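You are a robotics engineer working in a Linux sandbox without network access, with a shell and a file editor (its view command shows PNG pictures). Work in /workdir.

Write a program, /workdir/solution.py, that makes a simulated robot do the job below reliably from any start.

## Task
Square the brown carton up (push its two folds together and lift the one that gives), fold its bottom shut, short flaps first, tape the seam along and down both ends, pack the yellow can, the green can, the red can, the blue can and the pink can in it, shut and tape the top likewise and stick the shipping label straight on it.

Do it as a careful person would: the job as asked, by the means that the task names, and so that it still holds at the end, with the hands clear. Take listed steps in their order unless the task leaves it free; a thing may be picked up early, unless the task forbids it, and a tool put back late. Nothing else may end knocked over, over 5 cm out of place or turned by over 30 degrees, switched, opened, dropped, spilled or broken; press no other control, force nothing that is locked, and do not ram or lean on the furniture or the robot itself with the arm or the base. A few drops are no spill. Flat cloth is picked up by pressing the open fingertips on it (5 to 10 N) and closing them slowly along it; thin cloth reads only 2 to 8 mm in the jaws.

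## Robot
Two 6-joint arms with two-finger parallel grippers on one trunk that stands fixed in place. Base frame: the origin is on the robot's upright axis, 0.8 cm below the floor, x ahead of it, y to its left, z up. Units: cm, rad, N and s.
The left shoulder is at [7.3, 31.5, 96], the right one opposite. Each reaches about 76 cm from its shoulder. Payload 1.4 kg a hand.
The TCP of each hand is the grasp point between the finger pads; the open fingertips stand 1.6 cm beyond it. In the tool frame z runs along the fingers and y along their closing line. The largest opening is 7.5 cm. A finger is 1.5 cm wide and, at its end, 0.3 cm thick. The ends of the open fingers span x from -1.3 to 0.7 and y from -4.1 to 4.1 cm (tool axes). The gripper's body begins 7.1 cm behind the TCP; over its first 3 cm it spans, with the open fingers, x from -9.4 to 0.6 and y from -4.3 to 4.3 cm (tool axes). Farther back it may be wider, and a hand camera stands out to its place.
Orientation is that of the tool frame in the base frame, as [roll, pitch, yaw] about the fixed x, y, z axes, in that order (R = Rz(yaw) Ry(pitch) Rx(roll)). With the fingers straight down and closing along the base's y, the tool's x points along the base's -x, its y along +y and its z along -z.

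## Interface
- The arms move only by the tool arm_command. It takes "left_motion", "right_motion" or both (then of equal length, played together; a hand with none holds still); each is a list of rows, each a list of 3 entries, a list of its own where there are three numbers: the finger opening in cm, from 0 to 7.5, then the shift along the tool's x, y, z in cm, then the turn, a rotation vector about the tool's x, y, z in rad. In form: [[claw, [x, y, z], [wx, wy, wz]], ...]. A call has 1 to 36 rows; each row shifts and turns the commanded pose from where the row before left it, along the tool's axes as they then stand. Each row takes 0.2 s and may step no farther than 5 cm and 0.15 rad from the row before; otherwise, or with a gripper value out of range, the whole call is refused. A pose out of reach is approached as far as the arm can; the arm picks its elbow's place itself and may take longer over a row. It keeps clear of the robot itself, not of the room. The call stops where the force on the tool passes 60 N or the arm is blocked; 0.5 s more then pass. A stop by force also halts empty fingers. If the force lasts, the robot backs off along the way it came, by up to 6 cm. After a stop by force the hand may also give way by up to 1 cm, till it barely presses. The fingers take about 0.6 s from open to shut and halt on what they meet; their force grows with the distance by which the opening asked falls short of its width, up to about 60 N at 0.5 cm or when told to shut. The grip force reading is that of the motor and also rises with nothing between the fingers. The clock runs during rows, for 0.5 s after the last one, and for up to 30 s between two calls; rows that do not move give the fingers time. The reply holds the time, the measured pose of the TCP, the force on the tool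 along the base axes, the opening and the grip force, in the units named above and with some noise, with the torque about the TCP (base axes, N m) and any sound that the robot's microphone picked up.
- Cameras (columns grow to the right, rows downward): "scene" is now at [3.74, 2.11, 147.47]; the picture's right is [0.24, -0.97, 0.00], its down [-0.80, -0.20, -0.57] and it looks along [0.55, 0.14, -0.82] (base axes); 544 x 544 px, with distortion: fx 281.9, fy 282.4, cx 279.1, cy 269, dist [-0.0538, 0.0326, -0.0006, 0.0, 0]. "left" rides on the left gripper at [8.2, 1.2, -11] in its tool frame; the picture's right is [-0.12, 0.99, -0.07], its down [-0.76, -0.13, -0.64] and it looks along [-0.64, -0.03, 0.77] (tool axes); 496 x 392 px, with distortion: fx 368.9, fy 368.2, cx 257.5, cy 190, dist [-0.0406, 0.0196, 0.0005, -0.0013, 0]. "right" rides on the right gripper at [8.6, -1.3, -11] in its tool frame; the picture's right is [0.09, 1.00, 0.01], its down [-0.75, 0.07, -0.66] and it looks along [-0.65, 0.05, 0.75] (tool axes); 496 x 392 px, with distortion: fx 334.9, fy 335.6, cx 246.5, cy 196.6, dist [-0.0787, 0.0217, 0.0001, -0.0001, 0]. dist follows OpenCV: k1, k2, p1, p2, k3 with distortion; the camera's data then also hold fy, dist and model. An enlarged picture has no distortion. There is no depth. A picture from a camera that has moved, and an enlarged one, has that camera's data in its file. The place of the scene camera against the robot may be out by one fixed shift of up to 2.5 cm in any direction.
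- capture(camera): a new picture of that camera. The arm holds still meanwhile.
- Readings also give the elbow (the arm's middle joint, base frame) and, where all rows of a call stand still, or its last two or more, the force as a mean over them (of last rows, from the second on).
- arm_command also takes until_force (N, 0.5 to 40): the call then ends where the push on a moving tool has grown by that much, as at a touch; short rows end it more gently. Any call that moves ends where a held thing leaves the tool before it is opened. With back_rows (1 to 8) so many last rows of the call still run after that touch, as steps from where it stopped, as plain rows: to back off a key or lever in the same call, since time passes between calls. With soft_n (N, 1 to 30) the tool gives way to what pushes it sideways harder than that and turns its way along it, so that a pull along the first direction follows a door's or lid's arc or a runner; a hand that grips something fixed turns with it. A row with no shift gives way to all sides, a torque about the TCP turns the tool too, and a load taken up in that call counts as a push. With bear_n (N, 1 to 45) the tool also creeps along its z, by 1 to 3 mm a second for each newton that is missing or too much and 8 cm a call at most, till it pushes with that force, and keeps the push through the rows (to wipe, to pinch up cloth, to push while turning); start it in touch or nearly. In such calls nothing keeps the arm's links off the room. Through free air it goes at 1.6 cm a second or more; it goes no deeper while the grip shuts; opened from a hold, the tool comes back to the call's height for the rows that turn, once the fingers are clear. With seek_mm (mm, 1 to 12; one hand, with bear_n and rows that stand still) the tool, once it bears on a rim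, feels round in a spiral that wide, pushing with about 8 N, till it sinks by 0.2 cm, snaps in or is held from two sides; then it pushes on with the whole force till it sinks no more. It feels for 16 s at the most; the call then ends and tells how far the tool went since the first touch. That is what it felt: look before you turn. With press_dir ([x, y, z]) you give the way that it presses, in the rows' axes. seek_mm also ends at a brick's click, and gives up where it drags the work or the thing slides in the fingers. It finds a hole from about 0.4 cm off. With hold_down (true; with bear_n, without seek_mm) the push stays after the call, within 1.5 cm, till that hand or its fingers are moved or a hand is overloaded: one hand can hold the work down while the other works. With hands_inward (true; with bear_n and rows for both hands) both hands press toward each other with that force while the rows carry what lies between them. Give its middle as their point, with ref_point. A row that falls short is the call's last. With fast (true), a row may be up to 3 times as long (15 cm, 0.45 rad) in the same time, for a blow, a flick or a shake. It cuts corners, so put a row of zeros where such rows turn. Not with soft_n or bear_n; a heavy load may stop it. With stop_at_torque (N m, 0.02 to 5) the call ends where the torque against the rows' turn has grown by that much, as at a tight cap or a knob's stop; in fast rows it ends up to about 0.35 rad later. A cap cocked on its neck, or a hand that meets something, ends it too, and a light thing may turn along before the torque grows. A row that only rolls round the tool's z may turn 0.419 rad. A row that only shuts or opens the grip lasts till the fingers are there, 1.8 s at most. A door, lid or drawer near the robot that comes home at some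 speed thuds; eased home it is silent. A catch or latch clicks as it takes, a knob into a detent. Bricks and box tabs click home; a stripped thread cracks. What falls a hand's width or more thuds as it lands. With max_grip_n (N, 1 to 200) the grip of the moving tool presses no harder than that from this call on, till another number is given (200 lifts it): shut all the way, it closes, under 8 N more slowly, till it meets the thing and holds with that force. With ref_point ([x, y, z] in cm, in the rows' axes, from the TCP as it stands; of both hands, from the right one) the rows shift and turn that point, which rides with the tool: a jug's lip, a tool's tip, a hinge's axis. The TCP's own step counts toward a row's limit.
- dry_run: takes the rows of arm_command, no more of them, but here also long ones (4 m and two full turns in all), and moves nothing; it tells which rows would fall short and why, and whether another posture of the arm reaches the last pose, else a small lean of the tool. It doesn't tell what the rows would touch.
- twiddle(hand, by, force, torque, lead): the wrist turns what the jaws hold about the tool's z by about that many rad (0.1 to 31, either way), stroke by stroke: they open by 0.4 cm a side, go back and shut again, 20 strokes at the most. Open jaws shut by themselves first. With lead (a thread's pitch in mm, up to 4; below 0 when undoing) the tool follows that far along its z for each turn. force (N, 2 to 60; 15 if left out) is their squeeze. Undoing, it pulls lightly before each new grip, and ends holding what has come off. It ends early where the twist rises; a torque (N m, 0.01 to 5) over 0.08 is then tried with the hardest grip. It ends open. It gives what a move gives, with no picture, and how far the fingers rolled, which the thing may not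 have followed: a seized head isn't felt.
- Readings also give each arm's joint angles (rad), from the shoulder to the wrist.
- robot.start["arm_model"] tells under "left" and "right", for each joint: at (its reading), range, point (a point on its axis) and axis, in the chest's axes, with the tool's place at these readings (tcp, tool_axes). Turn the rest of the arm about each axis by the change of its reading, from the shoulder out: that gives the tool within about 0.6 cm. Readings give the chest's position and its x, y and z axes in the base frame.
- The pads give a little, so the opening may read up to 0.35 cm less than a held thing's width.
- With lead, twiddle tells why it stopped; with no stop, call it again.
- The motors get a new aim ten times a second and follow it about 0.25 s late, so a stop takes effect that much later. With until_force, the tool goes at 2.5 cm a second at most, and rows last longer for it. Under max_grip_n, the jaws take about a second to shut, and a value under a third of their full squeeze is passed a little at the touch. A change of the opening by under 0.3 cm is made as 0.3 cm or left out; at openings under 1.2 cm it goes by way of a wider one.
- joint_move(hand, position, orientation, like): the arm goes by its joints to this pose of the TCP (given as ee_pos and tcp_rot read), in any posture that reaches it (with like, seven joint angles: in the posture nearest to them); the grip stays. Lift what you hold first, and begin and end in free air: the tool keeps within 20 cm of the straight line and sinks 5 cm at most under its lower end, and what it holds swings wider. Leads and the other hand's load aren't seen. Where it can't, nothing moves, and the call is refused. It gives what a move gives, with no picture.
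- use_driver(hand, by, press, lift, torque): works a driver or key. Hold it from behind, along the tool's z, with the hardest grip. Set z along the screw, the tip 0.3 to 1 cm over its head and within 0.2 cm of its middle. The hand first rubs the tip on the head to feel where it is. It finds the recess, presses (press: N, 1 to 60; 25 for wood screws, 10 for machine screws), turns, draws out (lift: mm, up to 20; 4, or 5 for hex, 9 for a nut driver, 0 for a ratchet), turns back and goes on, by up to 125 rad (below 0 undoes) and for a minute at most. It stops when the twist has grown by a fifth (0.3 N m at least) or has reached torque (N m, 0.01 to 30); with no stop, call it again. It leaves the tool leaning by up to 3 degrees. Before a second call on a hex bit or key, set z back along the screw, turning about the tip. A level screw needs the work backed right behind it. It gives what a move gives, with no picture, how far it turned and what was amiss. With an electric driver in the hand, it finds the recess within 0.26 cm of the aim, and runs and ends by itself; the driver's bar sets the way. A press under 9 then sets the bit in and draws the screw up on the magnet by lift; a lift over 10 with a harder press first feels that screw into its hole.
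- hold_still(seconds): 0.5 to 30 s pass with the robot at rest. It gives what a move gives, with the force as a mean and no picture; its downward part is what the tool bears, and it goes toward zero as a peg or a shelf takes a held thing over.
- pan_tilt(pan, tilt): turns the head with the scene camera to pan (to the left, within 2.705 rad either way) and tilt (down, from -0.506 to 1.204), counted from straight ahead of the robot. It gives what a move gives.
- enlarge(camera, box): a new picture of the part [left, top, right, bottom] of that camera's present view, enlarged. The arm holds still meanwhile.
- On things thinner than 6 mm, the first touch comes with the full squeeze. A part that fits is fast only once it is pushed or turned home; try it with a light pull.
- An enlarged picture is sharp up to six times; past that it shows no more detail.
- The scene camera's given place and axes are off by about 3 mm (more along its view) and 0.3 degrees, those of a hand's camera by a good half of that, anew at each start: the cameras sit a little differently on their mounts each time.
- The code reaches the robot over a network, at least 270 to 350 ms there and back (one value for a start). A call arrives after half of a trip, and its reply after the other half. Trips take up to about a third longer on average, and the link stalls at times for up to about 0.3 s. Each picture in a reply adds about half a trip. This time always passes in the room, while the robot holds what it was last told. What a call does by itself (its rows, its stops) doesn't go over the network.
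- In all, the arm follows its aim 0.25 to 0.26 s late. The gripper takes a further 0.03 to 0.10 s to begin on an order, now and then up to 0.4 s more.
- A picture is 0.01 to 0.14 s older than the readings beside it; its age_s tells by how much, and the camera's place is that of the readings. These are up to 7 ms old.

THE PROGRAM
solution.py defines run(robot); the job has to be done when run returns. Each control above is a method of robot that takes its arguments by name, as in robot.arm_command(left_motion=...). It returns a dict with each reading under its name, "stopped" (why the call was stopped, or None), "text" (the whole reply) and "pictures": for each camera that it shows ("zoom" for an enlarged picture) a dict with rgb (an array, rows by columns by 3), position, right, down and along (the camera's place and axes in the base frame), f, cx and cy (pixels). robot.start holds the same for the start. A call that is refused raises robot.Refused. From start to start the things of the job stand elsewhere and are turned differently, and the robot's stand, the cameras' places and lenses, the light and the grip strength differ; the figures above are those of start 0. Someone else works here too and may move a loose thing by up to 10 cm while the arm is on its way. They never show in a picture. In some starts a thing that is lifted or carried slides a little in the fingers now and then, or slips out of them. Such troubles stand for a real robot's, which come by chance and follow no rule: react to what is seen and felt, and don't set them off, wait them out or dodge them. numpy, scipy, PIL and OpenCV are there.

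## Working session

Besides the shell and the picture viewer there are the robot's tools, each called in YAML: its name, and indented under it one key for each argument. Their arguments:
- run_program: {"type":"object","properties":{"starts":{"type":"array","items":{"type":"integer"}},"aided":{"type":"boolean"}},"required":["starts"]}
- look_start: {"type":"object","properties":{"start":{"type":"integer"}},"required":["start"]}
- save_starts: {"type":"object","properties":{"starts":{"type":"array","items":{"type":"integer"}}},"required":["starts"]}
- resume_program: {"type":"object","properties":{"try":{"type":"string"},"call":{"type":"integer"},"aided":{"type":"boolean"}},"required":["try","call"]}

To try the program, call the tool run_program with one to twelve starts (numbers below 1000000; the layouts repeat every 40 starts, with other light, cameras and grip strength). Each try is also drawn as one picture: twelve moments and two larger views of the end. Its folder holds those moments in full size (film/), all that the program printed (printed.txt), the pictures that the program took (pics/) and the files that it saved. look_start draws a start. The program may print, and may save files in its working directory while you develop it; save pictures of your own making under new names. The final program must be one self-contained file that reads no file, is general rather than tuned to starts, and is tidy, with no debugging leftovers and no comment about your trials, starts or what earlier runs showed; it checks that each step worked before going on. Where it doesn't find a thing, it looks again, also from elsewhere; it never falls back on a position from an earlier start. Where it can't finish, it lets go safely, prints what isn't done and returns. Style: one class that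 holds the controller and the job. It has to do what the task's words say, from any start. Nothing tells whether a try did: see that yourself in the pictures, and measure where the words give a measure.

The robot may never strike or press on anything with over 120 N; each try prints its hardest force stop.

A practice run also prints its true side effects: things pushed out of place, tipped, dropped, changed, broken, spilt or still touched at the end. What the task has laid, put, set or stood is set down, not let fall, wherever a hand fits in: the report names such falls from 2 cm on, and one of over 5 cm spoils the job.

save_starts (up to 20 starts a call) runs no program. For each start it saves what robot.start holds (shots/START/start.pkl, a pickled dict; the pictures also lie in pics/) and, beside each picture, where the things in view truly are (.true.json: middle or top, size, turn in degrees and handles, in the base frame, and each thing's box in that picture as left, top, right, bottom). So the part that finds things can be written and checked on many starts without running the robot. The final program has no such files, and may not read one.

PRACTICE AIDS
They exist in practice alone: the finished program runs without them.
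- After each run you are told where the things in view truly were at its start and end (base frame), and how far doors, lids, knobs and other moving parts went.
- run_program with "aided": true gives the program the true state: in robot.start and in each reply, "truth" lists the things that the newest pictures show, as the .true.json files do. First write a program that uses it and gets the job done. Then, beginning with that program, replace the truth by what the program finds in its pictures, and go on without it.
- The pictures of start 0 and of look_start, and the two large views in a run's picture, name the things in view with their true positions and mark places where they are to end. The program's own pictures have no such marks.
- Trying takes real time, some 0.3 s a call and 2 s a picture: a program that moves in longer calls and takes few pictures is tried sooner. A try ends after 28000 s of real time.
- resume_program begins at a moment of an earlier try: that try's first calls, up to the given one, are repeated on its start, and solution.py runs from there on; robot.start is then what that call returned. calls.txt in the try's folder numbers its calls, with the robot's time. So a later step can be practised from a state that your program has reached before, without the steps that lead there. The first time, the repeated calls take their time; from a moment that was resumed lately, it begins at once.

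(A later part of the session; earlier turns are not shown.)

run_program:
  starts: [321,323,327,330,333,336,340,341,351,353,356,357]
  aided: true

```text
start 321: the program ran to its end; ended at 1270 s after 558 calls; force stops 0; side effects: none; picture: runs/126_start321/film.png
truly, at the start (base frame, cm): brown carton middle [36.1, 5.3, 74.5], turned -75.0 degrees; yellow can middle [44.6, 42.0, 78.8], turned 10.0 degrees; brown carton inside top [31.3, 4.0, 82.2], turned -75.0 degrees; green can middle [54.4, 36.8, 78.8], turned 45.0 degrees; red can middle [36.0, 34.3, 78.8], turned -176.0 degrees; blue can middle [57.5, 14.4, 78.8], turned 140.0 degrees; pink can middle [21.4, 27.6, 78.8], turned -117.0 degrees; shipping label middle [55.8, -27.5, 81.9], turned -105.0 degrees; brown carton left bottom flap middle [26.6, 5.9, 75.2], turned to 0.0 degrees (shut 90.0, open 0.0); brown carton front bottom flap middle [27.0, 2.9, 74.5], turned to 0.0 degrees (shut 90.0, open 0.0); brown carton left wall middle [35.3, 8.2, 75.2], turned to 2.0 degrees (shut 90.0, open 0.0); brown carton back bottom flap middle [30.9, -11.6, 75.5], turned to 0.0 degrees (shut 90.0, open 0.0); brown carton back wall middle [39.9, -9.2, 75.5], turned to 178.0 degrees (shut 90.0, open 0.0); brown carton left top flap middle [44.0, 10.5, 75.2], turned to 0.0 degrees (shut 90.0, open 0.0); brown carton front top flap middle [45.1, 7.7, 74.5], turned to 0.0 degrees (shut 90.0, open 0.0); brown carton back top flap middle [49.0, -6.8, 75.5], turned to 0.0 degrees (shut 90.0, open 0.0)
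truly, at the end (base frame, cm): brown carton middle [38.3, -7.0, 80.1], turned 162.0 degrees; yellow can middle [44.8, -4.3, 79.5], turned -144.0 degrees; green can middle [38.9, -2.3, 79.1], turned -161.0 degrees; red can middle [31.9, -0.7, 79.5], turned 16.0 degrees; blue can middle [43.6, 3.7, 79.4], turned 152.0 degrees; pink can middle [37.0, 5.5, 79.5], turned 117.0 degrees; shipping label middle [39.0, -2.7, 85.9], turned -107.0 degrees; red tape gun middle [35.1, -34.4, 77.3], turned -66.0 degrees
truly, parts that move: brown carton left bottom flap turns from 90 (shut) to 0 (open) degrees: 0 at the start, -0.7 to 161 on the way, 89.7 at the end; brown carton front bottom flap turns from 90 (shut) to 0 (open) degrees: 0 at the start, -12.6 to 90.5 on the way, 90 at the end; brown carton left wall turns from 90 (shut) to 0 (open) degrees: 2 at the start, 2 to 135 on the way, 87.4 at the end; brown carton back bottom flap turns from 90 (shut) to 0 (open) degrees: 0 at the start, -13.3 to 90.5 on the way, 90 at the end; brown carton back wall turns from 90 (shut) to 0 (open) degrees: 178 at the start, 45 to 178 on the way, 92.6 at the end; brown carton left top flap turns from 90 (shut) to 0 (open) degrees: 0 at the start, -0.4 to 98 on the way, 89.9 at the end; brown carton front top flap turns from 90 (shut) to 0 (open) degrees: 0 at the start, -13.5 to 90.5 on the way, 90.2 at the end; brown carton back top flap turns from 90 (shut) to 0 (open) degrees: 0 at the start, -13.1 to 90.3 on the way, 90.2 at the end
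The carton is packed, taped and labelled.

start 323: the program ran to its end; ended at 1393 s after 645 calls; force stops 0; side effects: none; picture: runs/126_start323/film.png
truly, at the start (base frame, cm): brown carton middle [39.9, 15.5, 74.3], turned -94.0 degrees; yellow can middle [30.1, 47.1, 78.6], turned 27.0 degrees; brown carton inside top [34.9, 15.8, 82.0], turned -94.0 degrees; green can middle [57.2, 35.0, 78.6], turned -155.0 degrees; red can middle [44.7, 58.0, 78.6], turned 126.0 degrees; blue can middle [54.5, 47.5, 78.6], turned -72.0 degrees; pink can middle [40.9, 37.7, 78.6], turned -18.0 degrees; shipping label middle [64.4, -17.0, 81.6], turned -91.0 degrees; red tape gun middle [46.1, -28.9, 77.0], turned -121.0 degrees; brown carton right wall middle [38.7, -2.5, 74.6], turned to 2.0 degrees (shut 90.0, open 0.0); brown carton left bottom flap middle [31.1, 19.1, 74.9], turned to 0.0 degrees (shut 90.0, open 0.0); brown carton right top flap middle [47.7, -3.1, 74.6], turned to -0.0 degrees (shut 90.0, open 0.0); label feeder middle [67.0, -17.0, 77.9], turned -91.0 degrees; brown carton back wall middle [38.9, 0.5, 75.2], turned to 178.0 degrees (shut 90.0, open 0.0); brown carton front bottom flap middle [30.5, 16.1, 74.3], turned to 0.0 degrees (shut 90.0, open 0.0); brown carton back top flap middle [48.3, -0.1, 75.2], turned to 0.0 degrees (shut 90.0, open 0.0)
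truly, at the end (base frame, cm): brown carton middle [43.9, -4.0, 79.9], turned -158.0 degrees; yellow can middle [47.5, 2.1, 79.3], turned 83.0 degrees; green can middle [41.4, -0.6, 79.0], turned -78.0 degrees; red can middle [34.8, -3.0, 79.3], turned -78.0 degrees; pink can middle [34.5, 5.6, 79.3], turned 113.0 degrees; shipping label middle [42.4, 0.3, 85.7], turned -68.0 degrees; red tape gun middle [45.3, -28.7, 77.0], turned -123.0 degrees
truly, parts that move: brown carton right wall turns from 90 (shut) to 0 (open) degrees: 2 at the start, 2 to 135 on the way, 87.4 at the end; brown carton left bottom flap turns from 90 (shut) to 0 (open) degrees: 0 at the start, -0.9 to 160.9 on the way, 89.7 at the end; brown carton right top flap turns from 90 (shut) to 0 (open) degrees: -0 at the start, -1 to 98 on the way, 89.9 at the end; brown carton back wall turns from 90 (shut) to 0 (open) degrees: 178 at the start, 45 to 178 on the way, 92.6 at the end; brown carton front bottom flap turns from 90 (shut) to 0 (open) degrees: 0 at the start, -12.6 to 90.4 on the way, 90 at the end; brown carton back top flap turns from 90 (shut) to 0 (open) degrees: 0 at the start, -13.3 to 90.3 on the way, 90.2 at the end; brown carton back bottom flap turns from 90 (shut) to 0 (open) degrees: 0 at the start, -16.8 to 90.4 on the way, 90 at the end; brown carton left top flap turns from 90 (shut) to 0 (open) degrees: 0 at the start, 0 to 96.6 on the way, 89.9 at the end
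Trying again: the flat carton does not slide.
Trying again: the flat carton does not slide.
The carton is packed, taped and labelled.

start 327: the program ran to its end; ended at 536 s after 313 calls; force stops 0; side effects: none; picture: runs/126_start327/film.png
truly, at the start (base frame, cm): brown carton middle [49.4, 20.3, 73.4], turned -84.0 degrees; yellow can middle [48.7, 48.4, 77.8], turned -160.0 degrees; brown carton inside top [44.4, 19.8, 81.0], turned -84.0 degrees; green can middle [66.0, 38.5, 77.8], turned 158.0 degrees; red can middle [66.9, 28.9, 77.8], turned -152.0 degrees; blue can middle [48.6, 56.9, 77.8], turned -87.0 degrees; pink can middle [63.0, 48.5, 77.8], turned 120.0 degrees; shipping label middle [65.7, -23.8, 80.7], turned -84.0 degrees; red tape gun middle [48.3, -24.7, 76.1], turned -114.0 degrees; label feeder middle [68.3, -23.6, 76.9], turned -84.0 degrees; brown carton back bottom flap middle [41.5, 4.5, 74.3], turned to 0.0 degrees (shut 90.0, open 0.0); brown carton right wall middle [51.1, 2.4, 73.6], turned to 2.0 degrees (shut 90.0, open 0.0); brown carton back wall middle [50.8, 5.4, 74.3], turned to 178.0 degrees (shut 90.0, open 0.0); brown carton right top flap middle [60.1, 3.2, 73.6], turned to -0.0 degrees (shut 90.0, open 0.0); brown carton back top flap middle [60.2, 6.3, 74.3], turned to 0.0 degrees (shut 90.0, open 0.0)
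truly, at the end (base frame, cm): brown carton middle [49.4, 20.3, 73.4], turned -84.0 degrees; yellow can middle [48.7, 48.4, 77.8], turned -160.0 degrees; brown carton inside top [44.4, 19.8, 81.0], turned -84.0 degrees; green can middle [66.0, 38.5, 77.8], turned 158.0 degrees; red can middle [66.9, 28.9, 77.8], turned -152.0 degrees; blue can middle [48.6, 56.9, 77.8], turned -87.0 degrees; pink can middle [63.0, 48.5, 77.8], turned 120.0 degrees; shipping label middle [65.7, -23.8, 80.7], turned -84.0 degrees; red tape gun middle [48.3, -24.7, 76.1], turned -114.0 degrees; brown carton left bottom flap middle [40.1, 22.4, 74.0], turned to 0.0 degrees (shut 90.0, open 0.0)
truly, parts that move: brown carton back bottom flap turns from 90 (shut) to 0 (open) degrees: 0 at the start, 0 to 0 on the way, 0 at the end; brown carton right wall turns from 90 (shut) to 0 (open) degrees: 2 at the start, 2 to 2 on the way, 2 at the end; brown carton back wall turns from 90 (shut) to 0 (open) degrees: 178 at the start, 178 to 178 on the way, 178 at the end; brown carton right top flap turns from 90 (shut) to 0 (open) degrees: -0 at the start, -0 to -0 on the way, -0 at the end; brown carton back top flap turns from 90 (shut) to 0 (open) degrees: 0 at the start, 0 to 0 on the way, 0 at the end; brown carton left bottom flap turns from 90 (shut) to 0 (open) degrees: 0 at the start, 0 to 0 on the way, 0 at the end; brown carton front bottom flap turns from 90 (shut) to 0 (open) degrees: 0 at the start, 0 to 0 on the way, 0 at the end; brown carton left wall turns from 90 (shut) to 0 (open) degrees: 2 at the start, 2 to 2 on the way, 2 at the end
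Trying again: the tape gun could not be gripped.
Trying again: the tape gun could not be gripped.
Trying again: the tape gun could not be gripped.
Trying again: the tape gun could not be gripped.
Trying again: the tape gun could not be gripped.
Trying again: the tape gun could not be gripped.
Stopped: the tape gun could not be gripped. Not done: squaring the carton up, folding its bottom shut, taping the bottom, turning the carton over, packing the cans, folding the top shut, taping the top, putting the tape gun back, sticking the label on.

start 330: the program ran to its end; ended at 1250 s after 566 calls; force stops 0; side effects: none; picture: runs/126_start330/film.png
truly, at the start (base frame, cm): brown carton middle [35.3, 6.3, 74.7], turned -106.0 degrees; yellow can middle [48.3, 29.4, 78.7], turned -94.0 degrees; brown carton inside top [30.5, 7.7, 82.4], turned -106.0 degrees; green can middle [35.8, 22.8, 78.7], turned -119.0 degrees; red can middle [61.5, 20.9, 78.7], turned 72.0 degrees; blue can middle [52.0, 38.3, 78.7], turned 172.0 degrees; pink can middle [39.4, 46.6, 78.7], turned 101.0 degrees; shipping label middle [45.6, -38.4, 82.0], turned -56.0 degrees; red tape gun middle [28.9, -35.2, 77.4], turned -87.0 degrees; label feeder middle [47.8, -37.0, 78.3], turned -56.0 degrees; brown carton left bottom flap middle [27.5, 11.7, 75.4], turned to 0.0 degrees (shut 90.0, open 0.0); brown carton left wall middle [36.1, 9.1, 75.4], turned to 2.0 degrees (shut 90.0, open 0.0); brown carton front bottom flap middle [26.3, 8.9, 74.7], turned to 0.0 degrees (shut 90.0, open 0.0); brown carton left top flap middle [44.7, 6.6, 75.4], turned to 0.0 degrees (shut 90.0, open 0.0); brown carton right top flap middle [38.8, -13.6, 75.0], turned to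 -0.0 degrees (shut 90.0, open 0.0); brown carton right wall middle [30.2, -11.0, 75.0], turned to 2.0 degrees (shut 90.0, open 0.0)
truly, at the end (base frame, cm): brown carton middle [46.0, -4.1, 80.3], turned -156.0 degrees; yellow can middle [48.8, 2.7, 79.4], turned -17.0 degrees; green can middle [43.2, -0.1, 79.0], turned -3.0 degrees; red can middle [37.4, -3.2, 79.4], turned -91.0 degrees; pink can middle [36.8, 4.9, 79.4], turned 75.0 degrees; shipping label middle [44.2, -0.5, 86.0], turned -67.0 degrees; red tape gun middle [28.1, -35.8, 77.4], turned -88.0 degrees; label feeder middle [47.8, -37.0, 78.3], turned -56.0 degrees
truly, parts that move: brown carton left bottom flap turns from 90 (shut) to 0 (open) degrees: 0 at the start, 0 to 162 on the way, 89.7 at the end; brown carton left wall turns from 90 (shut) to 0 (open) degrees: 2 at the start, 2 to 135 on the way, 87.4 at the end; brown carton front bottom flap turns from 90 (shut) to 0 (open) degrees: 0 at the start, -12.4 to 90.5 on the way, 90 at the end; brown carton left top flap turns from 90 (shut) to 0 (open) degrees: 0 at the start, -1.2 to 103.4 on the way, 89.9 at the end; brown carton right top flap turns from 90 (shut) to 0 (open) degrees: -0 at the start, -0 to 103.3 on the way, 89.9 at the end; brown carton right wall turns from 90 (shut) to 0 (open) degrees: 2 at the start, 2 to 135 on the way, 87.4 at the end; brown carton back top flap turns from 90 (shut) to 0 (open) degrees: 0 at the start, -13.1 to 90.3 on the way, 90.2 at the end; brown carton back wall turns from 90 (shut) to 0 (open) degrees: 178 at the start, 45 to 178 on the way, 92.6 at the end
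The carton is packed, taped and labelled.

start 333: the program ran to its end; ended at 1175 s after 533 calls; force stops 0; side effects: none; picture: runs/126_start333/film.png
truly, at the start (base frame, cm): brown carton middle [40.1, 21.6, 74.2], turned -94.0 degrees; yellow can middle [42.9, 51.7, 78.2], turned -157.0 degrees; brown carton inside top [35.2, 22.0, 81.9], turned -94.0 degrees; green can middle [41.1, 39.0, 78.2], turned 53.0 degrees; red can middle [35.0, 47.5, 78.2], turned -71.0 degrees; blue can middle [50.2, 53.8, 78.2], turned -177.0 degrees; pink can middle [53.8, 45.3, 78.2], turned 121.0 degrees; brown carton back bottom flap middle [29.7, 7.4, 75.1], turned to 0.0 degrees (shut 90.0, open 0.0); brown carton back wall middle [39.0, 6.7, 75.1], turned to 178.0 degrees (shut 90.0, open 0.0); brown carton back top flap middle [48.4, 6.0, 75.1], turned to 0.0 degrees (shut 90.0, open 0.0); brown carton front bottom flap middle [30.8, 22.3, 74.2], turned to 0.0 degrees (shut 90.0, open 0.0); brown carton left bottom flap middle [31.4, 25.3, 74.8], turned to 0.0 degrees (shut 90.0, open 0.0); brown carton left wall middle [40.3, 24.6, 74.8], turned to 2.0 degrees (shut 90.0, open 0.0); brown carton front top flap middle [49.5, 20.9, 74.2], turned to 0.0 degrees (shut 90.0, open 0.0); brown carton left top flap middle [49.3, 24.0, 74.8], turned to 0.0 degrees (shut 90.0, open 0.0)
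truly, at the end (base frame, cm): brown carton middle [40.3, -7.6, 79.7], turned 165.0 degrees; yellow can middle [47.6, -4.3, 78.9], turned 160.0 degrees; green can middle [40.7, -2.8, 78.6], turned 130.0 degrees; red can middle [34.1, -0.9, 78.9], turned -15.0 degrees; blue can middle [46.3, 2.8, 78.9], turned 69.0 degrees; pink can middle [38.6, 4.7, 78.9], turned 167.0 degrees; shipping label middle [41.1, -3.2, 85.5], turned -104.0 degrees; red tape gun middle [50.1, -31.4, 76.9], turned -101.0 degrees
truly, parts that move: brown carton back bottom flap turns from 90 (shut) to 0 (open) degrees: 0 at the start, -11.9 to 90.4 on the way, 90 at the end; brown carton back wall turns from 90 (shut) to 0 (open) degrees: 178 at the start, 45 to 178 on the way, 92.6 at the end; brown carton back top flap turns from 90 (shut) to 0 (open) degrees: 0 at the start, -12.7 to 90.3 on the way, 90.2 at the end; brown carton front bottom flap turns from 90 (shut) to 0 (open) degrees: 0 at the start, -13.8 to 90.4 on the way, 90 at the end; brown carton left bottom flap turns from 90 (shut) to 0 (open) degrees: 0 at the start, 0 to 162.7 on the way, 89.7 at the end; brown carton left wall turns from 90 (shut) to 0 (open) degrees: 2 at the start, 2 to 135 on the way, 87.4 at the end; brown carton front top flap turns from 90 (shut) to 0 (open) degrees: 0 at the start, -13 to 90.6 on the way, 90.2 at the end; brown carton left top flap turns from 90 (shut) to 0 (open) degrees: 0 at the start, -1.3 to 102.6 on the way, 89.9 at the end
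The carton is packed, taped and labelled.

start 336: the program ran to its end; ended at 177 s after 105 calls; force stops 0; side effects: none; picture: runs/126_start336/film.png
truly, at the start (base frame, cm): brown carton middle [49.9, 18.9, 75.0], turned -84.0 degrees; yellow can middle [31.2, 44.3, 79.1], turned 76.0 degrees; brown carton inside top [45.0, 18.4, 82.7], turned -84.0 degrees; green can middle [47.8, 35.2, 79.1], turned 11.0 degrees; red can middle [67.5, 46.1, 79.1], turned 113.0 degrees; blue can middle [65.7, 28.0, 79.1], turned -128.0 degrees; pink can middle [44.9, 42.0, 79.1], turned 171.0 degrees; brown carton back bottom flap middle [42.2, 3.0, 75.9], turned to 0.0 degrees (shut 90.0, open 0.0); brown carton left bottom flap middle [40.6, 20.9, 75.7], turned to 0.0 degrees (shut 90.0, open 0.0); brown carton front bottom flap middle [40.6, 17.9, 75.0], turned to 0.0 degrees (shut 90.0, open 0.0); brown carton left wall middle [49.6, 21.9, 75.7], turned to 2.0 degrees (shut 90.0, open 0.0); brown carton back wall middle [51.5, 4.0, 75.9], turned to 178.0 degrees (shut 90.0, open 0.0); brown carton left top flap middle [58.5, 22.9, 75.7], turned to 0.0 degrees (shut 90.0, open 0.0); brown carton back top flap middle [60.9, 5.0, 75.9], turned to 0.0 degrees (shut 90.0, open 0.0); red tape gun middle [49.7, -25.0, 77.7], turned -112.0 degrees
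truly, at the end (base frame, cm): brown carton middle [49.9, 18.9, 75.0], turned -84.0 degrees; yellow can middle [31.2, 44.3, 79.1], turned 76.0 degrees; brown carton inside top [45.0, 18.4, 82.7], turned -84.0 degrees; green can middle [47.8, 35.2, 79.1], turned 11.0 degrees; red can middle [67.5, 46.1, 79.1], turned 113.0 degrees; blue can middle [65.7, 28.0, 79.1], turned -128.0 degrees; pink can middle [44.9, 42.0, 79.1], turned 171.0 degrees; shipping label middle [66.8, -25.0, 82.4], turned -84.0 degrees; red tape gun middle [49.7, -25.0, 77.7], turned -112.0 degrees; brown carton left bottom flap middle [40.6, 20.9, 75.7], turned to 0.0 degrees (shut 90.0, open 0.0)
truly, parts that move: brown carton back bottom flap turns from 90 (shut) to 0 (open) degrees: 0 at the start, 0 to 0 on the way, 0 at the end; brown carton left bottom flap turns from 90 (shut) to 0 (open) degrees: 0 at the start, 0 to 0 on the way, 0 at the end; brown carton front bottom flap turns from 90 (shut) to 0 (open) degrees: 0 at the start, 0 to 0 on the way, 0 at the end; brown carton left wall turns from 90 (shut) to 0 (open) degrees: 2 at the start, 2 to 2 on the way, 2 at the end; brown carton back wall turns from 90 (shut) to 0 (open) degrees: 178 at the start, 178 to 178 on the way, 178 at the end; brown carton left top flap turns from 90 (shut) to 0 (open) degrees: 0 at the start, 0 to 0 on the way, 0 at the end; brown carton back top flap turns from 90 (shut) to 0 (open) degrees: 0 at the start, 0 to 0 on the way, 0 at the end; brown carton front top flap turns from 90 (shut) to 0 (open) degrees: 0 at the start, 0 to 0 on the way, 0 at the end
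Stopped: the tape gun is not to be seen. Not done: finding the things, squaring the carton up, folding its bottom shut, taping the bottom, turning the carton over, packing the cans, folding the top shut, taping the top, putting the tape gun back, sticking the label on.

start 340: the program ran to its end; ended at 1241 s after 561 calls; force stops 0; side effects: none; picture: runs/126_start340/film.png
truly, at the start (base frame, cm): brown carton middle [40.3, 7.0, 73.6], turned -60.0 degrees; yellow can middle [39.2, 29.4, 77.6], turned -142.0 degrees; brown carton inside top [36.1, 4.5, 81.3], turned -60.0 degrees; green can middle [46.0, 33.7, 77.6], turned -54.0 degrees; red can middle [45.3, 47.6, 77.6], turned 66.0 degrees; blue can middle [53.3, 30.0, 77.6], turned 95.0 degrees; pink can middle [70.2, 34.2, 77.6], turned -11.0 degrees; shipping label middle [52.2, -25.0, 81.0], turned -68.0 degrees; red tape gun middle [38.0, -34.6, 76.3], turned -88.0 degrees; label feeder middle [54.6, -24.0, 77.2], turned -68.0 degrees; brown carton left top flap middle [46.6, 14.1, 74.3], turned to 0.0 degrees (shut 90.0, open 0.0); brown carton right bottom flap middle [41.7, -13.1, 73.9], turned to -0.0 degrees (shut 90.0, open 0.0); brown carton back bottom flap middle [39.8, -10.7, 74.5], turned to 0.0 degrees (shut 90.0, open 0.0); brown carton left wall middle [38.8, 9.6, 74.3], turned to 2.0 degrees (shut 90.0, open 0.0); brown carton front top flap middle [48.4, 11.7, 73.6], turned to 0.0 degrees (shut 90.0, open 0.0); brown carton left bottom flap middle [31.1, 5.0, 74.3], turned to 0.0 degrees (shut 90.0, open 0.0)
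truly, at the end (base frame, cm): brown carton middle [39.2, -7.6, 79.2], turned 165.0 degrees; yellow can middle [45.5, -4.3, 78.3], turned -76.0 degrees; green can middle [39.4, -3.1, 77.9], turned 144.0 degrees; red can middle [32.8, -1.7, 78.3], turned -147.0 degrees; blue can middle [45.2, 2.9, 78.3], turned -8.0 degrees; pink can middle [37.4, 5.0, 78.3], turned 65.0 degrees; shipping label middle [39.5, -2.9, 84.9], turned -103.0 degrees; red tape gun middle [37.0, -34.8, 76.3], turned -89.0 degrees
truly, parts that move: brown carton left top flap turns from 90 (shut) to 0 (open) degrees: 0 at the start, -1.2 to 103.7 on the way, 89.9 at the end; brown carton right bottom flap turns from 90 (shut) to 0 (open) degrees: -0 at the start, -6.8 to 160.2 on the way, 89.7 at the end; brown carton back bottom flap turns from 90 (shut) to 0 (open) degrees: 0 at the start, -13.3 to 90.5 on the way, 90 at the end; brown carton left wall turns from 90 (shut) to 0 (open) degrees: 2 at the start, 2 to 135 on the way, 87.4 at the end; brown carton front top flap turns from 90 (shut) to 0 (open) degrees: 0 at the start, -13.2 to 90.3 on the way, 90.3 at the end; brown carton left bottom flap turns from 90 (shut) to 0 (open) degrees: 0 at the start, -0.3 to 161.7 on the way, 89.7 at the end; brown carton back wall turns from 90 (shut) to 0 (open) degrees: 178 at the start, 45 to 178 on the way, 92.6 at the end; brown carton front bottom flap turns from 90 (shut) to 0 (open) degrees: 0 at the start, -12.2 to 90.5 on the way, 90 at the end
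The carton is packed, taped and labelled.

start 341: the program ran to its end; ended at 1235 s after 592 calls; force stops 0; side effects: none; picture: runs/126_start341/film.png
truly, at the start (base frame, cm): brown carton middle [44.3, 0.0, 74.3], turned -87.0 degrees; yellow can middle [47.8, 37.5, 78.3], turned 66.0 degrees; brown carton inside top [39.4, -0.3, 82.0], turned -87.0 degrees; green can middle [38.0, 26.4, 78.3], turned 153.0 degrees; red can middle [42.8, 17.5, 78.3], turned 177.0 degrees; blue can middle [63.1, 26.8, 78.3], turned 140.0 degrees; pink can middle [30.6, 20.7, 78.3], turned 64.0 degrees; shipping label middle [44.8, -52.7, 81.6], turned -94.0 degrees; red tape gun middle [31.2, -48.1, 77.0], turned -108.0 degrees; label feeder middle [47.4, -52.9, 77.9], turned -94.0 degrees; brown carton left bottom flap middle [35.2, 2.5, 74.9], turned to 0.0 degrees (shut 90.0, open 0.0); brown carton right bottom flap middle [36.3, -18.5, 74.5], turned to -0.0 degrees (shut 90.0, open 0.0); brown carton left wall middle [44.2, 3.0, 74.9], turned to 2.0 degrees (shut 90.0, open 0.0); brown carton front bottom flap middle [35.0, -0.5, 74.3], turned to 0.0 degrees (shut 90.0, open 0.0); brown carton back bottom flap middle [35.8, -15.5, 75.2], turned to 0.0 degrees (shut 90.0, open 0.0); brown carton right wall middle [45.3, -18.0, 74.5], turned to 2.0 degrees (shut 90.0, open 0.0)
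truly, at the end (base frame, cm): brown carton middle [44.3, -4.8, 79.8], turned -160.0 degrees; yellow can middle [48.0, 2.1, 79.0], turned 155.0 degrees; green can middle [42.0, -0.8, 78.6], turned 6.0 degrees; red can middle [35.4, -3.4, 79.0], turned 85.0 degrees; blue can middle [43.3, 7.3, 79.0], turned 129.0 degrees; pink can middle [35.9, 4.2, 79.0], turned -17.0 degrees; shipping label middle [41.9, -0.6, 85.6], turned -72.0 degrees; red tape gun middle [30.3, -48.1, 77.0], turned -108.0 degrees; label feeder middle [47.5, -52.9, 77.9], turned -94.0 degrees
truly, parts that move: brown carton left bottom flap turns from 90 (shut) to 0 (open) degrees: 0 at the start, -0.9 to 162.1 on the way, 89.7 at the end; brown carton right bottom flap turns from 90 (shut) to 0 (open) degrees: -0 at the start, -7.6 to 161.7 on the way, 89.7 at the end; brown carton left wall turns from 90 (shut) to 0 (open) degrees: 2 at the start, 2 to 135 on the way, 87.4 at the end; brown carton front bottom flap turns from 90 (shut) to 0 (open) degrees: 0 at the start, -13.1 to 90.5 on the way, 90 at the end; brown carton back bottom flap turns from 90 (shut) to 0 (open) degrees: 0 at the start, -12.6 to 90.5 on the way, 90 at the end; brown carton right wall turns from 90 (shut) to 0 (open) degrees: 2 at the start, 2 to 135 on the way, 87.4 at the end; brown carton back wall turns from 90 (shut) to 0 (open) degrees: 178 at the start, 45 to 178 on the way, 92.6 at the end; brown carton back top flap turns from 90 (shut) to 0 (open) degrees: 0 at the start, -13 to 90.3 on the way, 90.2 at the end
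Trying again: the blue can is out of reach.
The carton is packed, taped and labelled.

start 351: the program ran to its end; ended at 1208 s after 546 calls; force stops 0; side effects: none; picture: runs/126_start351/film.png
truly, at the start (base frame, cm): brown carton middle [49.5, 6.9, 73.2], turned -107.0 degrees; yellow can middle [33.8, 54.2, 77.6], turned 41.0 degrees; brown carton inside top [44.8, 8.4, 80.9], turned -107.0 degrees; green can middle [44.7, 25.8, 77.6], turned -41.0 degrees; red can middle [50.9, 36.0, 77.6], turned -129.0 degrees; blue can middle [61.6, 32.4, 77.6], turned 142.0 degrees; pink can middle [33.0, 37.6, 77.6], turned -6.0 degrees; shipping label middle [55.7, -29.6, 80.5], turned -70.0 degrees; red tape gun middle [33.0, -36.1, 75.9], turned -49.0 degrees; brown carton left bottom flap middle [41.8, 12.5, 73.8], turned to 0.0 degrees (shut 90.0, open 0.0); brown carton front bottom flap middle [40.6, 9.7, 73.2], turned to 0.0 degrees (shut 90.0, open 0.0); label feeder middle [58.1, -28.7, 76.8], turned -70.0 degrees; brown carton left wall middle [50.4, 9.8, 73.8], turned to 2.0 degrees (shut 90.0, open 0.0); brown carton right bottom flap middle [35.5, -7.5, 73.5], turned to -0.0 degrees (shut 90.0, open 0.0); brown carton right wall middle [44.1, -10.3, 73.5], turned to 2.0 degrees (shut 90.0, open 0.0); brown carton back bottom flap middle [36.1, -4.6, 74.1], turned to 0.0 degrees (shut 90.0, open 0.0)
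truly, at the end (base frame, cm): brown carton middle [42.1, -8.0, 78.8], turned 168.0 degrees; yellow can middle [48.6, -4.4, 78.3], turned 52.0 degrees; green can middle [42.0, -3.5, 78.0], turned -174.0 degrees; red can middle [35.1, -1.9, 78.3], turned -39.0 degrees; pink can middle [39.8, 4.5, 78.3], turned -128.0 degrees; shipping label middle [42.0, -3.1, 84.5], turned -101.0 degrees; red tape gun middle [35.9, -36.4, 75.9], turned -53.0 degrees
truly, parts that move: brown carton left bottom flap turns from 90 (shut) to 0 (open) degrees: 0 at the start, -0.5 to 161.6 on the way, 89.7 at the end; brown carton front bottom flap turns from 90 (shut) to 0 (open) degrees: 0 at the start, -12.1 to 90.5 on the way, 90 at the end; brown carton left wall turns from 90 (shut) to 0 (open) degrees: 2 at the start, 2 to 135 on the way, 87.4 at the end; brown carton right bottom flap turns from 90 (shut) to 0 (open) degrees: -0 at the start, -8 to 160.2 on the way, 89.7 at the end; brown carton right wall turns from 90 (shut) to 0 (open) degrees: 2 at the start, 2 to 135 on the way, 87.4 at the end; brown carton back bottom flap turns from 90 (shut) to 0 (open) degrees: 0 at the start, -12.8 to 90.4 on the way, 90 at the end; brown carton back wall turns from 90 (shut) to 0 (open) degrees: 178 at the start, 45 to 178 on the way, 92.6 at the end; brown carton back top flap turns from 90 (shut) to 0 (open) degrees: 0 at the start, -13.2 to 90.3 on the way, 90.2 at the end
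The carton is packed, taped and labelled.

start 353: the program ran to its end; ended at 1324 s after 613 calls; force stops 0; side effects: none; picture: runs/126_start353/film.png
truly, at the start (base frame, cm): brown carton middle [49.9, 10.6, 73.7], turned -111.0 degrees; yellow can middle [26.6, 45.1, 77.7], turned -16.0 degrees; brown carton inside top [45.3, 12.4, 81.4], turned -111.0 degrees; green can middle [39.6, 33.6, 77.7], turned 152.0 degrees; red can middle [48.0, 32.0, 77.7], turned 156.0 degrees; blue can middle [57.6, 42.0, 77.7], turned -100.0 degrees; pink can middle [37.7, 45.1, 77.7], turned 143.0 degrees; shipping label middle [56.8, -28.3, 81.0], turned -70.0 degrees; brown carton back bottom flap middle [35.7, 0.0, 74.6], turned to 0.0 degrees (shut 90.0, open 0.0); brown carton back wall middle [44.4, -3.4, 74.6], turned to 178.0 degrees (shut 90.0, open 0.0); brown carton front bottom flap middle [41.2, 14.0, 73.7], turned to 0.0 degrees (shut 90.0, open 0.0); brown carton left bottom flap middle [42.6, 16.7, 74.4], turned to 0.0 degrees (shut 90.0, open 0.0); brown carton left wall middle [51.0, 13.4, 74.4], turned to 2.0 degrees (shut 90.0, open 0.0); brown carton back top flap middle [53.2, -6.8, 74.6], turned to 0.0 degrees (shut 90.0, open 0.0); brown carton front top flap middle [58.7, 7.1, 73.7], turned to 0.0 degrees (shut 90.0, open 0.0); brown carton left top flap middle [59.4, 10.1, 74.4], turned to 0.0 degrees (shut 90.0, open 0.0)
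truly, at the end (base frame, cm): brown carton middle [41.3, -7.6, 79.3], turned 168.0 degrees; yellow can middle [47.4, -3.7, 78.5], turned -126.0 degrees; green can middle [41.3, -2.8, 78.1], turned 36.0 degrees; red can middle [34.6, -1.4, 78.5], turned 122.0 degrees; blue can middle [46.6, 3.2, 78.4], turned -162.0 degrees; pink can middle [38.8, 4.0, 78.5], turned -19.0 degrees; shipping label middle [41.2, -2.7, 85.0], turned -101.0 degrees; red tape gun middle [35.6, -30.6, 76.4], turned -82.0 degrees
truly, parts that move: brown carton back bottom flap turns from 90 (shut) to 0 (open) degrees: 0 at the start, -13.1 to 90.4 on the way, 90 at the end; brown carton back wall turns from 90 (shut) to 0 (open) degrees: 178 at the start, 45 to 178 on the way, 92.6 at the end; brown carton front bottom flap turns from 90 (shut) to 0 (open) degrees: 0 at the start, -12.1 to 90.4 on the way, 90 at the end; brown carton left bottom flap turns from 90 (shut) to 0 (open) degrees: 0 at the start, -0.7 to 162.3 on the way, 89.7 at the end; brown carton left wall turns from 90 (shut) to 0 (open) degrees: 2 at the start, 2 to 135 on the way, 87.4 at the end; brown carton back top flap turns from 90 (shut) to 0 (open) degrees: 0 at the start, -13 to 90.3 on the way, 90.2 at the end; brown carton front top flap turns from 90 (shut) to 0 (open) degrees: 0 at the start, -12.7 to 90.3 on the way, 90.2 at the end; brown carton left top flap turns from 90 (shut) to 0 (open) degrees: 0 at the start, -1.2 to 102.3 on the way, 89.9 at the end
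Trying again: the green can slipped out of the hand.
Trying again: the red can is out of reach.
The carton is packed, taped and labelled.

start 356: the program ran to its end; ended at 1277 s after 564 calls; force stops 0; side effects: none; picture: runs/126_start356/film.png
truly, at the start (base frame, cm): brown carton middle [40.1, 2.5, 73.3], turned -102.0 degrees; yellow can middle [60.1, 0.9, 77.3], turned -137.0 degrees; brown carton inside top [35.3, 3.5, 81.0], turned -102.0 degrees; green can middle [62.2, 16.2, 77.3], turned 105.0 degrees; red can middle [27.7, 32.3, 77.3], turned -5.0 degrees; blue can middle [44.2, 21.0, 77.3], turned 87.0 degrees; pink can middle [54.8, 25.1, 77.3], turned -163.0 degrees; shipping label middle [51.8, -31.5, 80.7], turned -103.0 degrees; brown carton back bottom flap middle [27.8, -10.2, 74.3], turned to 0.0 degrees (shut 90.0, open 0.0); brown carton back wall middle [37.0, -12.1, 74.3], turned to 178.0 degrees (shut 90.0, open 0.0); brown carton front bottom flap middle [31.0, 4.5, 73.3], turned to 0.0 degrees (shut 90.0, open 0.0); brown carton left bottom flap middle [32.0, 7.3, 74.0], turned to 0.0 degrees (shut 90.0, open 0.0); brown carton back top flap middle [46.2, -14.1, 74.3], turned to 0.0 degrees (shut 90.0, open 0.0); brown carton left wall middle [40.8, 5.5, 74.0], turned to 2.0 degrees (shut 90.0, open 0.0); brown carton front top flap middle [49.3, 0.6, 73.3], turned to 0.0 degrees (shut 90.0, open 0.0); brown carton left top flap middle [49.6, 3.6, 74.0], turned to 0.0 degrees (shut 90.0, open 0.0)
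truly, at the end (base frame, cm): brown carton middle [40.3, -7.6, 78.9], turned 169.0 degrees; yellow can middle [47.1, -3.9, 78.0], turned -108.0 degrees; green can middle [40.5, -3.0, 77.6], turned -85.0 degrees; red can middle [33.4, -1.9, 78.0], turned 54.0 degrees; blue can middle [45.3, 3.4, 78.0], turned 47.0 degrees; pink can middle [37.7, 5.2, 78.0], turned -84.0 degrees; shipping label middle [40.5, -3.2, 84.7], turned -101.0 degrees; red tape gun middle [36.5, -43.8, 76.1], turned -79.0 degrees; label feeder middle [54.4, -32.0, 76.9], turned -103.0 degrees
truly, parts that move: brown carton back bottom flap turns from 90 (shut) to 0 (open) degrees: 0 at the start, -13.6 to 90.5 on the way, 90 at the end; brown carton back wall turns from 90 (shut) to 0 (open) degrees: 178 at the start, 45 to 178 on the way, 92.6 at the end; brown carton front bottom flap turns from 90 (shut) to 0 (open) degrees: 0 at the start, -12.6 to 90.5 on the way, 90 at the end; brown carton left bottom flap turns from 90 (shut) to 0 (open) degrees: 0 at the start, -0.2 to 161.6 on the way, 89.7 at the end; brown carton back top flap turns from 90 (shut) to 0 (open) degrees: 0 at the start, -13 to 90.3 on the way, 90.2 at the end; brown carton left wall turns from 90 (shut) to 0 (open) degrees: 2 at the start, 2 to 135 on the way, 87.4 at the end; brown carton front top flap turns from 90 (shut) to 0 (open) degrees: 0 at the start, -13.1 to 90.6 on the way, 90.2 at the end; brown carton left top flap turns from 90 (shut) to 0 (open) degrees: 0 at the start, -0.9 to 103.6 on the way, 89.9 at the end
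The carton is packed, taped and labelled.

start 357: the program ran to its end; ended at 1211 s after 550 calls; force stops 0; side effects: none; picture: runs/126_start357/film.png
truly, at the start (base frame, cm): brown carton middle [48.6, 14.2, 74.5], turned -75.0 degrees; yellow can middle [42.2, 32.5, 78.6], turned 170.0 degrees; brown carton inside top [43.8, 13.0, 82.2], turned -75.0 degrees; green can middle [47.3, 44.3, 78.6], turned -36.0 degrees; red can middle [55.8, 44.3, 78.6], turned -98.0 degrees; blue can middle [57.2, 35.6, 78.6], turned 27.0 degrees; pink can middle [67.5, 47.8, 78.6], turned -74.0 degrees; brown carton front bottom flap middle [39.5, 11.9, 74.5], turned to 0.0 degrees (shut 90.0, open 0.0); brown carton back bottom flap middle [43.3, -2.6, 75.4], turned to 0.0 degrees (shut 90.0, open 0.0); brown carton left bottom flap middle [39.1, 14.9, 75.1], turned to 0.0 degrees (shut 90.0, open 0.0); brown carton back wall middle [52.3, -0.3, 75.4], turned to 178.0 degrees (shut 90.0, open 0.0); brown carton left wall middle [47.8, 17.2, 75.1], turned to 2.0 degrees (shut 90.0, open 0.0); brown carton left top flap middle [56.5, 19.4, 75.1], turned to 0.0 degrees (shut 90.0, open 0.0); brown carton front top flap middle [57.7, 16.6, 74.5], turned to 0.0 degrees (shut 90.0, open 0.0); brown carton back top flap middle [61.4, 2.1, 75.4], turned to 0.0 degrees (shut 90.0, open 0.0)
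truly, at the end (base frame, cm): brown carton middle [42.1, -7.4, 80.0], turned 168.0 degrees; yellow can middle [48.6, -3.3, 79.3], turned -179.0 degrees; green can middle [42.0, -2.3, 78.9], turned -173.0 degrees; red can middle [35.1, -1.1, 79.3], turned 0.0 degrees; blue can middle [47.3, 3.2, 79.3], turned -93.0 degrees; pink can middle [39.5, 5.1, 79.3], turned -135.0 degrees; shipping label middle [41.8, -2.5, 85.8], turned -101.0 degrees; red tape gun middle [46.7, -32.7, 77.2], turned -65.0 degrees
truly, parts that move: brown carton front bottom flap turns from 90 (shut) to 0 (open) degrees: 0 at the start, -13.1 to 90.5 on the way, 90 at the end; brown carton back bottom flap turns from 90 (shut) to 0 (open) degrees: 0 at the start, -12.8 to 90.5 on the way, 90 at the end; brown carton left bottom flap turns from 90 (shut) to 0 (open) degrees: 0 at the start, -0.6 to 161.3 on the way, 89.7 at the end; brown carton back wall turns from 90 (shut) to 0 (open) degrees: 178 at the start, 45 to 178 on the way, 92.6 at the end; brown carton left wall turns from 90 (shut) to 0 (open) degrees: 2 at the start, 2 to 135 on the way, 87.4 at the end; brown carton left top flap turns from 90 (shut) to 0 (open) degrees: 0 at the start, -1 to 101.4 on the way, 89.9 at the end; brown carton front top flap turns from 90 (shut) to 0 (open) degrees: 0 at the start, -13.1 to 90.3 on the way, 90.2 at the end; brown carton back top flap turns from 90 (shut) to 0 (open) degrees: 0 at the start, -12.7 to 90.3 on the way, 90.2 at the end
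The carton is packed, taped and labelled.
```

```bash
cd /workdir; grep -n -i gun runs/126_start327/log.txt | cut -c1-200 | head -40; echo ----; cut -c1-200 runs/126_start336/log.txt | head -60
```

```text
7:[83] SEARCH tape gun
8:[85] see tape gun [ 49.2 -24.9  76.2 246. ] 0.9 off [ 0.9 -0.2  0.1  0. ]
43:[108] see tape gun [  49.2  -25.    76.2 -113. ] 0.0 off [ 0.9 -0.3  0.1  0.7]
44:[108] SEARCH tape gun
45:[111] see tape gun [  49.2  -24.9   76.2 -114. ] 0.9 off [ 0.9 -0.2  0.1 -0.3]
48:[113] see tape gun [  49.1  -25.    76.2 -114. ] 0.0 off [ 0.8 -0.3  0.1 -0.3]
49:[113] SEARCH tape gun
50:[116] see tape gun [  49.2  -24.9   76.2 -114. ] 0.9 off [ 0.9 -0.2  0.1 -0.2]
53:[118] see tape gun [  49.1  -25.    76.2 -114. ] 0.0 off [ 0.8 -0.3  0.1 -0.2]
54:[118] SEARCH tape gun
55:[121] see tape gun [  49.2  -24.9   76.2 -114. ] 0.9 off [ 0.9 -0.2  0.1 -0.3]
58:[123] see tape gun [  49.   -25.    76.2 -114. ] 0.0 off [ 0.7 -0.3  0.1 -0.3]
59:[123] SEARCH tape gun
60:[126] see tape gun [  49.2  -24.9   76.2 -114. ] 0.9 off [ 0.9 -0.2  0.1 -0.2]
62:[126] TROUBLE the tape gun could not be gripped
69:[138] see tape gun [  49.1  -24.9   76.2 -114. ] 0.0 off [ 0.8 -0.2  0.1 -0.2]
70:[138] SEARCH tape gun
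71:[141] see tape gun [  49.2  -24.9   76.2 -114. ] 0.9 off [ 0.9 -0.2  0.1 -0.3]
74:[143] see tape gun [  49.2  -24.7   76.2 -114. ] 0.0 off [ 0.9  0.   0.1 -0.3]
75:[143] SEARCH tape gun
76:[146] see tape gun [  49.2  -24.9   76.2 -114. ] 0.9 off [ 0.9 -0.2  0.1 -0.2]
79:[148] see tape gun [  49.1  -25.    76.2 -114. ] 0.0 off [ 0.8 -0.3  0.1 -0.2]
80:[148] SEARCH tape gun
81:[151] see tape gun [  49.2  -24.9   76.2 -114. ] 0.9 off [ 0.9 -0.2  0.1 -0.3]
84:[153] see tape gun [  49.2  -24.8   76.2 -114. ] 0.0 off [ 0.9 -0.1  0.1 -0.3]
85:[153] SEARCH tape gun
86:[156] see tape gun [  49.2  -24.9   76.2 -114. ] 0.9 off [ 0.9 -0.2  0.1 -0.2]
88:[156] TROUBLE the tape gun could not be gripped
95:[168] see tape gun [  49.   -25.1   76.2 -114. ] 0.0 off [ 0.7 -0.4  0.1 -0.2]
96:[168] SEARCH tape gun
97:[171] see tape gun [  49.2  -24.9   76.2 -114. ] 0.9 off [ 0.9 -0.2  0.1 -0.3]
100:[173] see tape gun [  49.   -25.    76.2 -114. ] 0.0 off [ 0.7 -0.3  0.1 -0.2]
101:[173] SEARCH tape gun
102:[176] see tape gun [  49.2  -24.9   76.2 -114. ] 0.9 off [ 0.9 -0.2  0.1 -0.2]
105:[178] see tape gun [  49.   -25.    76.2 -114. ] 0.0 off [ 0.7 -0.3  0.1 -0.2]
106:[178] SEARCH tape gun
107:[181] see tape gun [  49.2  -24.9   76.2 -114. ] 0.9 off [ 0.9 -0.2  0.1 -0.3]
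110:[183] see tape gun [  49.   -24.9   76.2 -114. ] 0.0 off [ 0.7 -0.2  0.1 -0.3]
111:[183] SEARCH tape gun
112:[186] see tape gun [  49.2  -24.9   76.2 -114. ] 0.9 off [ 0.9 -0.2  0.1 -0.2]
----
[75] tips [3.11, 0.06, 2.33, 0.03, 0.05, 0.1, 0.03, 0.24, 0.04, 0.1, 0.06, 0.07, 0.05, 0.03, 0.04] views [0.2, 0.2, 0.2, 0.3, 0.3, 0.3, 0.2, 0.3, 0.2, 0.2, 0.2, 0.2, 0.3, 0.3] scatter 0.03 joints [[0.
[78] SEARCH carton
[80] see carton [ 49.6  19.2  74.  -83.    2.    0.    0.    0.    0. ] 0.98 T 
[80] spill 0.01
[81] see carton [ 49.5  19.2  73.9 -83.    2.    0.    0.    0.    0. ] 0.99 T 
[82] see carton [ 49.1  19.1  74.8 -83.    2.    0.    0.    0.    0. ] 0.97 T 
[82] SEARCH tape gun
[97] FAILED | the tape gun is not to be seen
[105] CHECKPOINT end t 177.1
```

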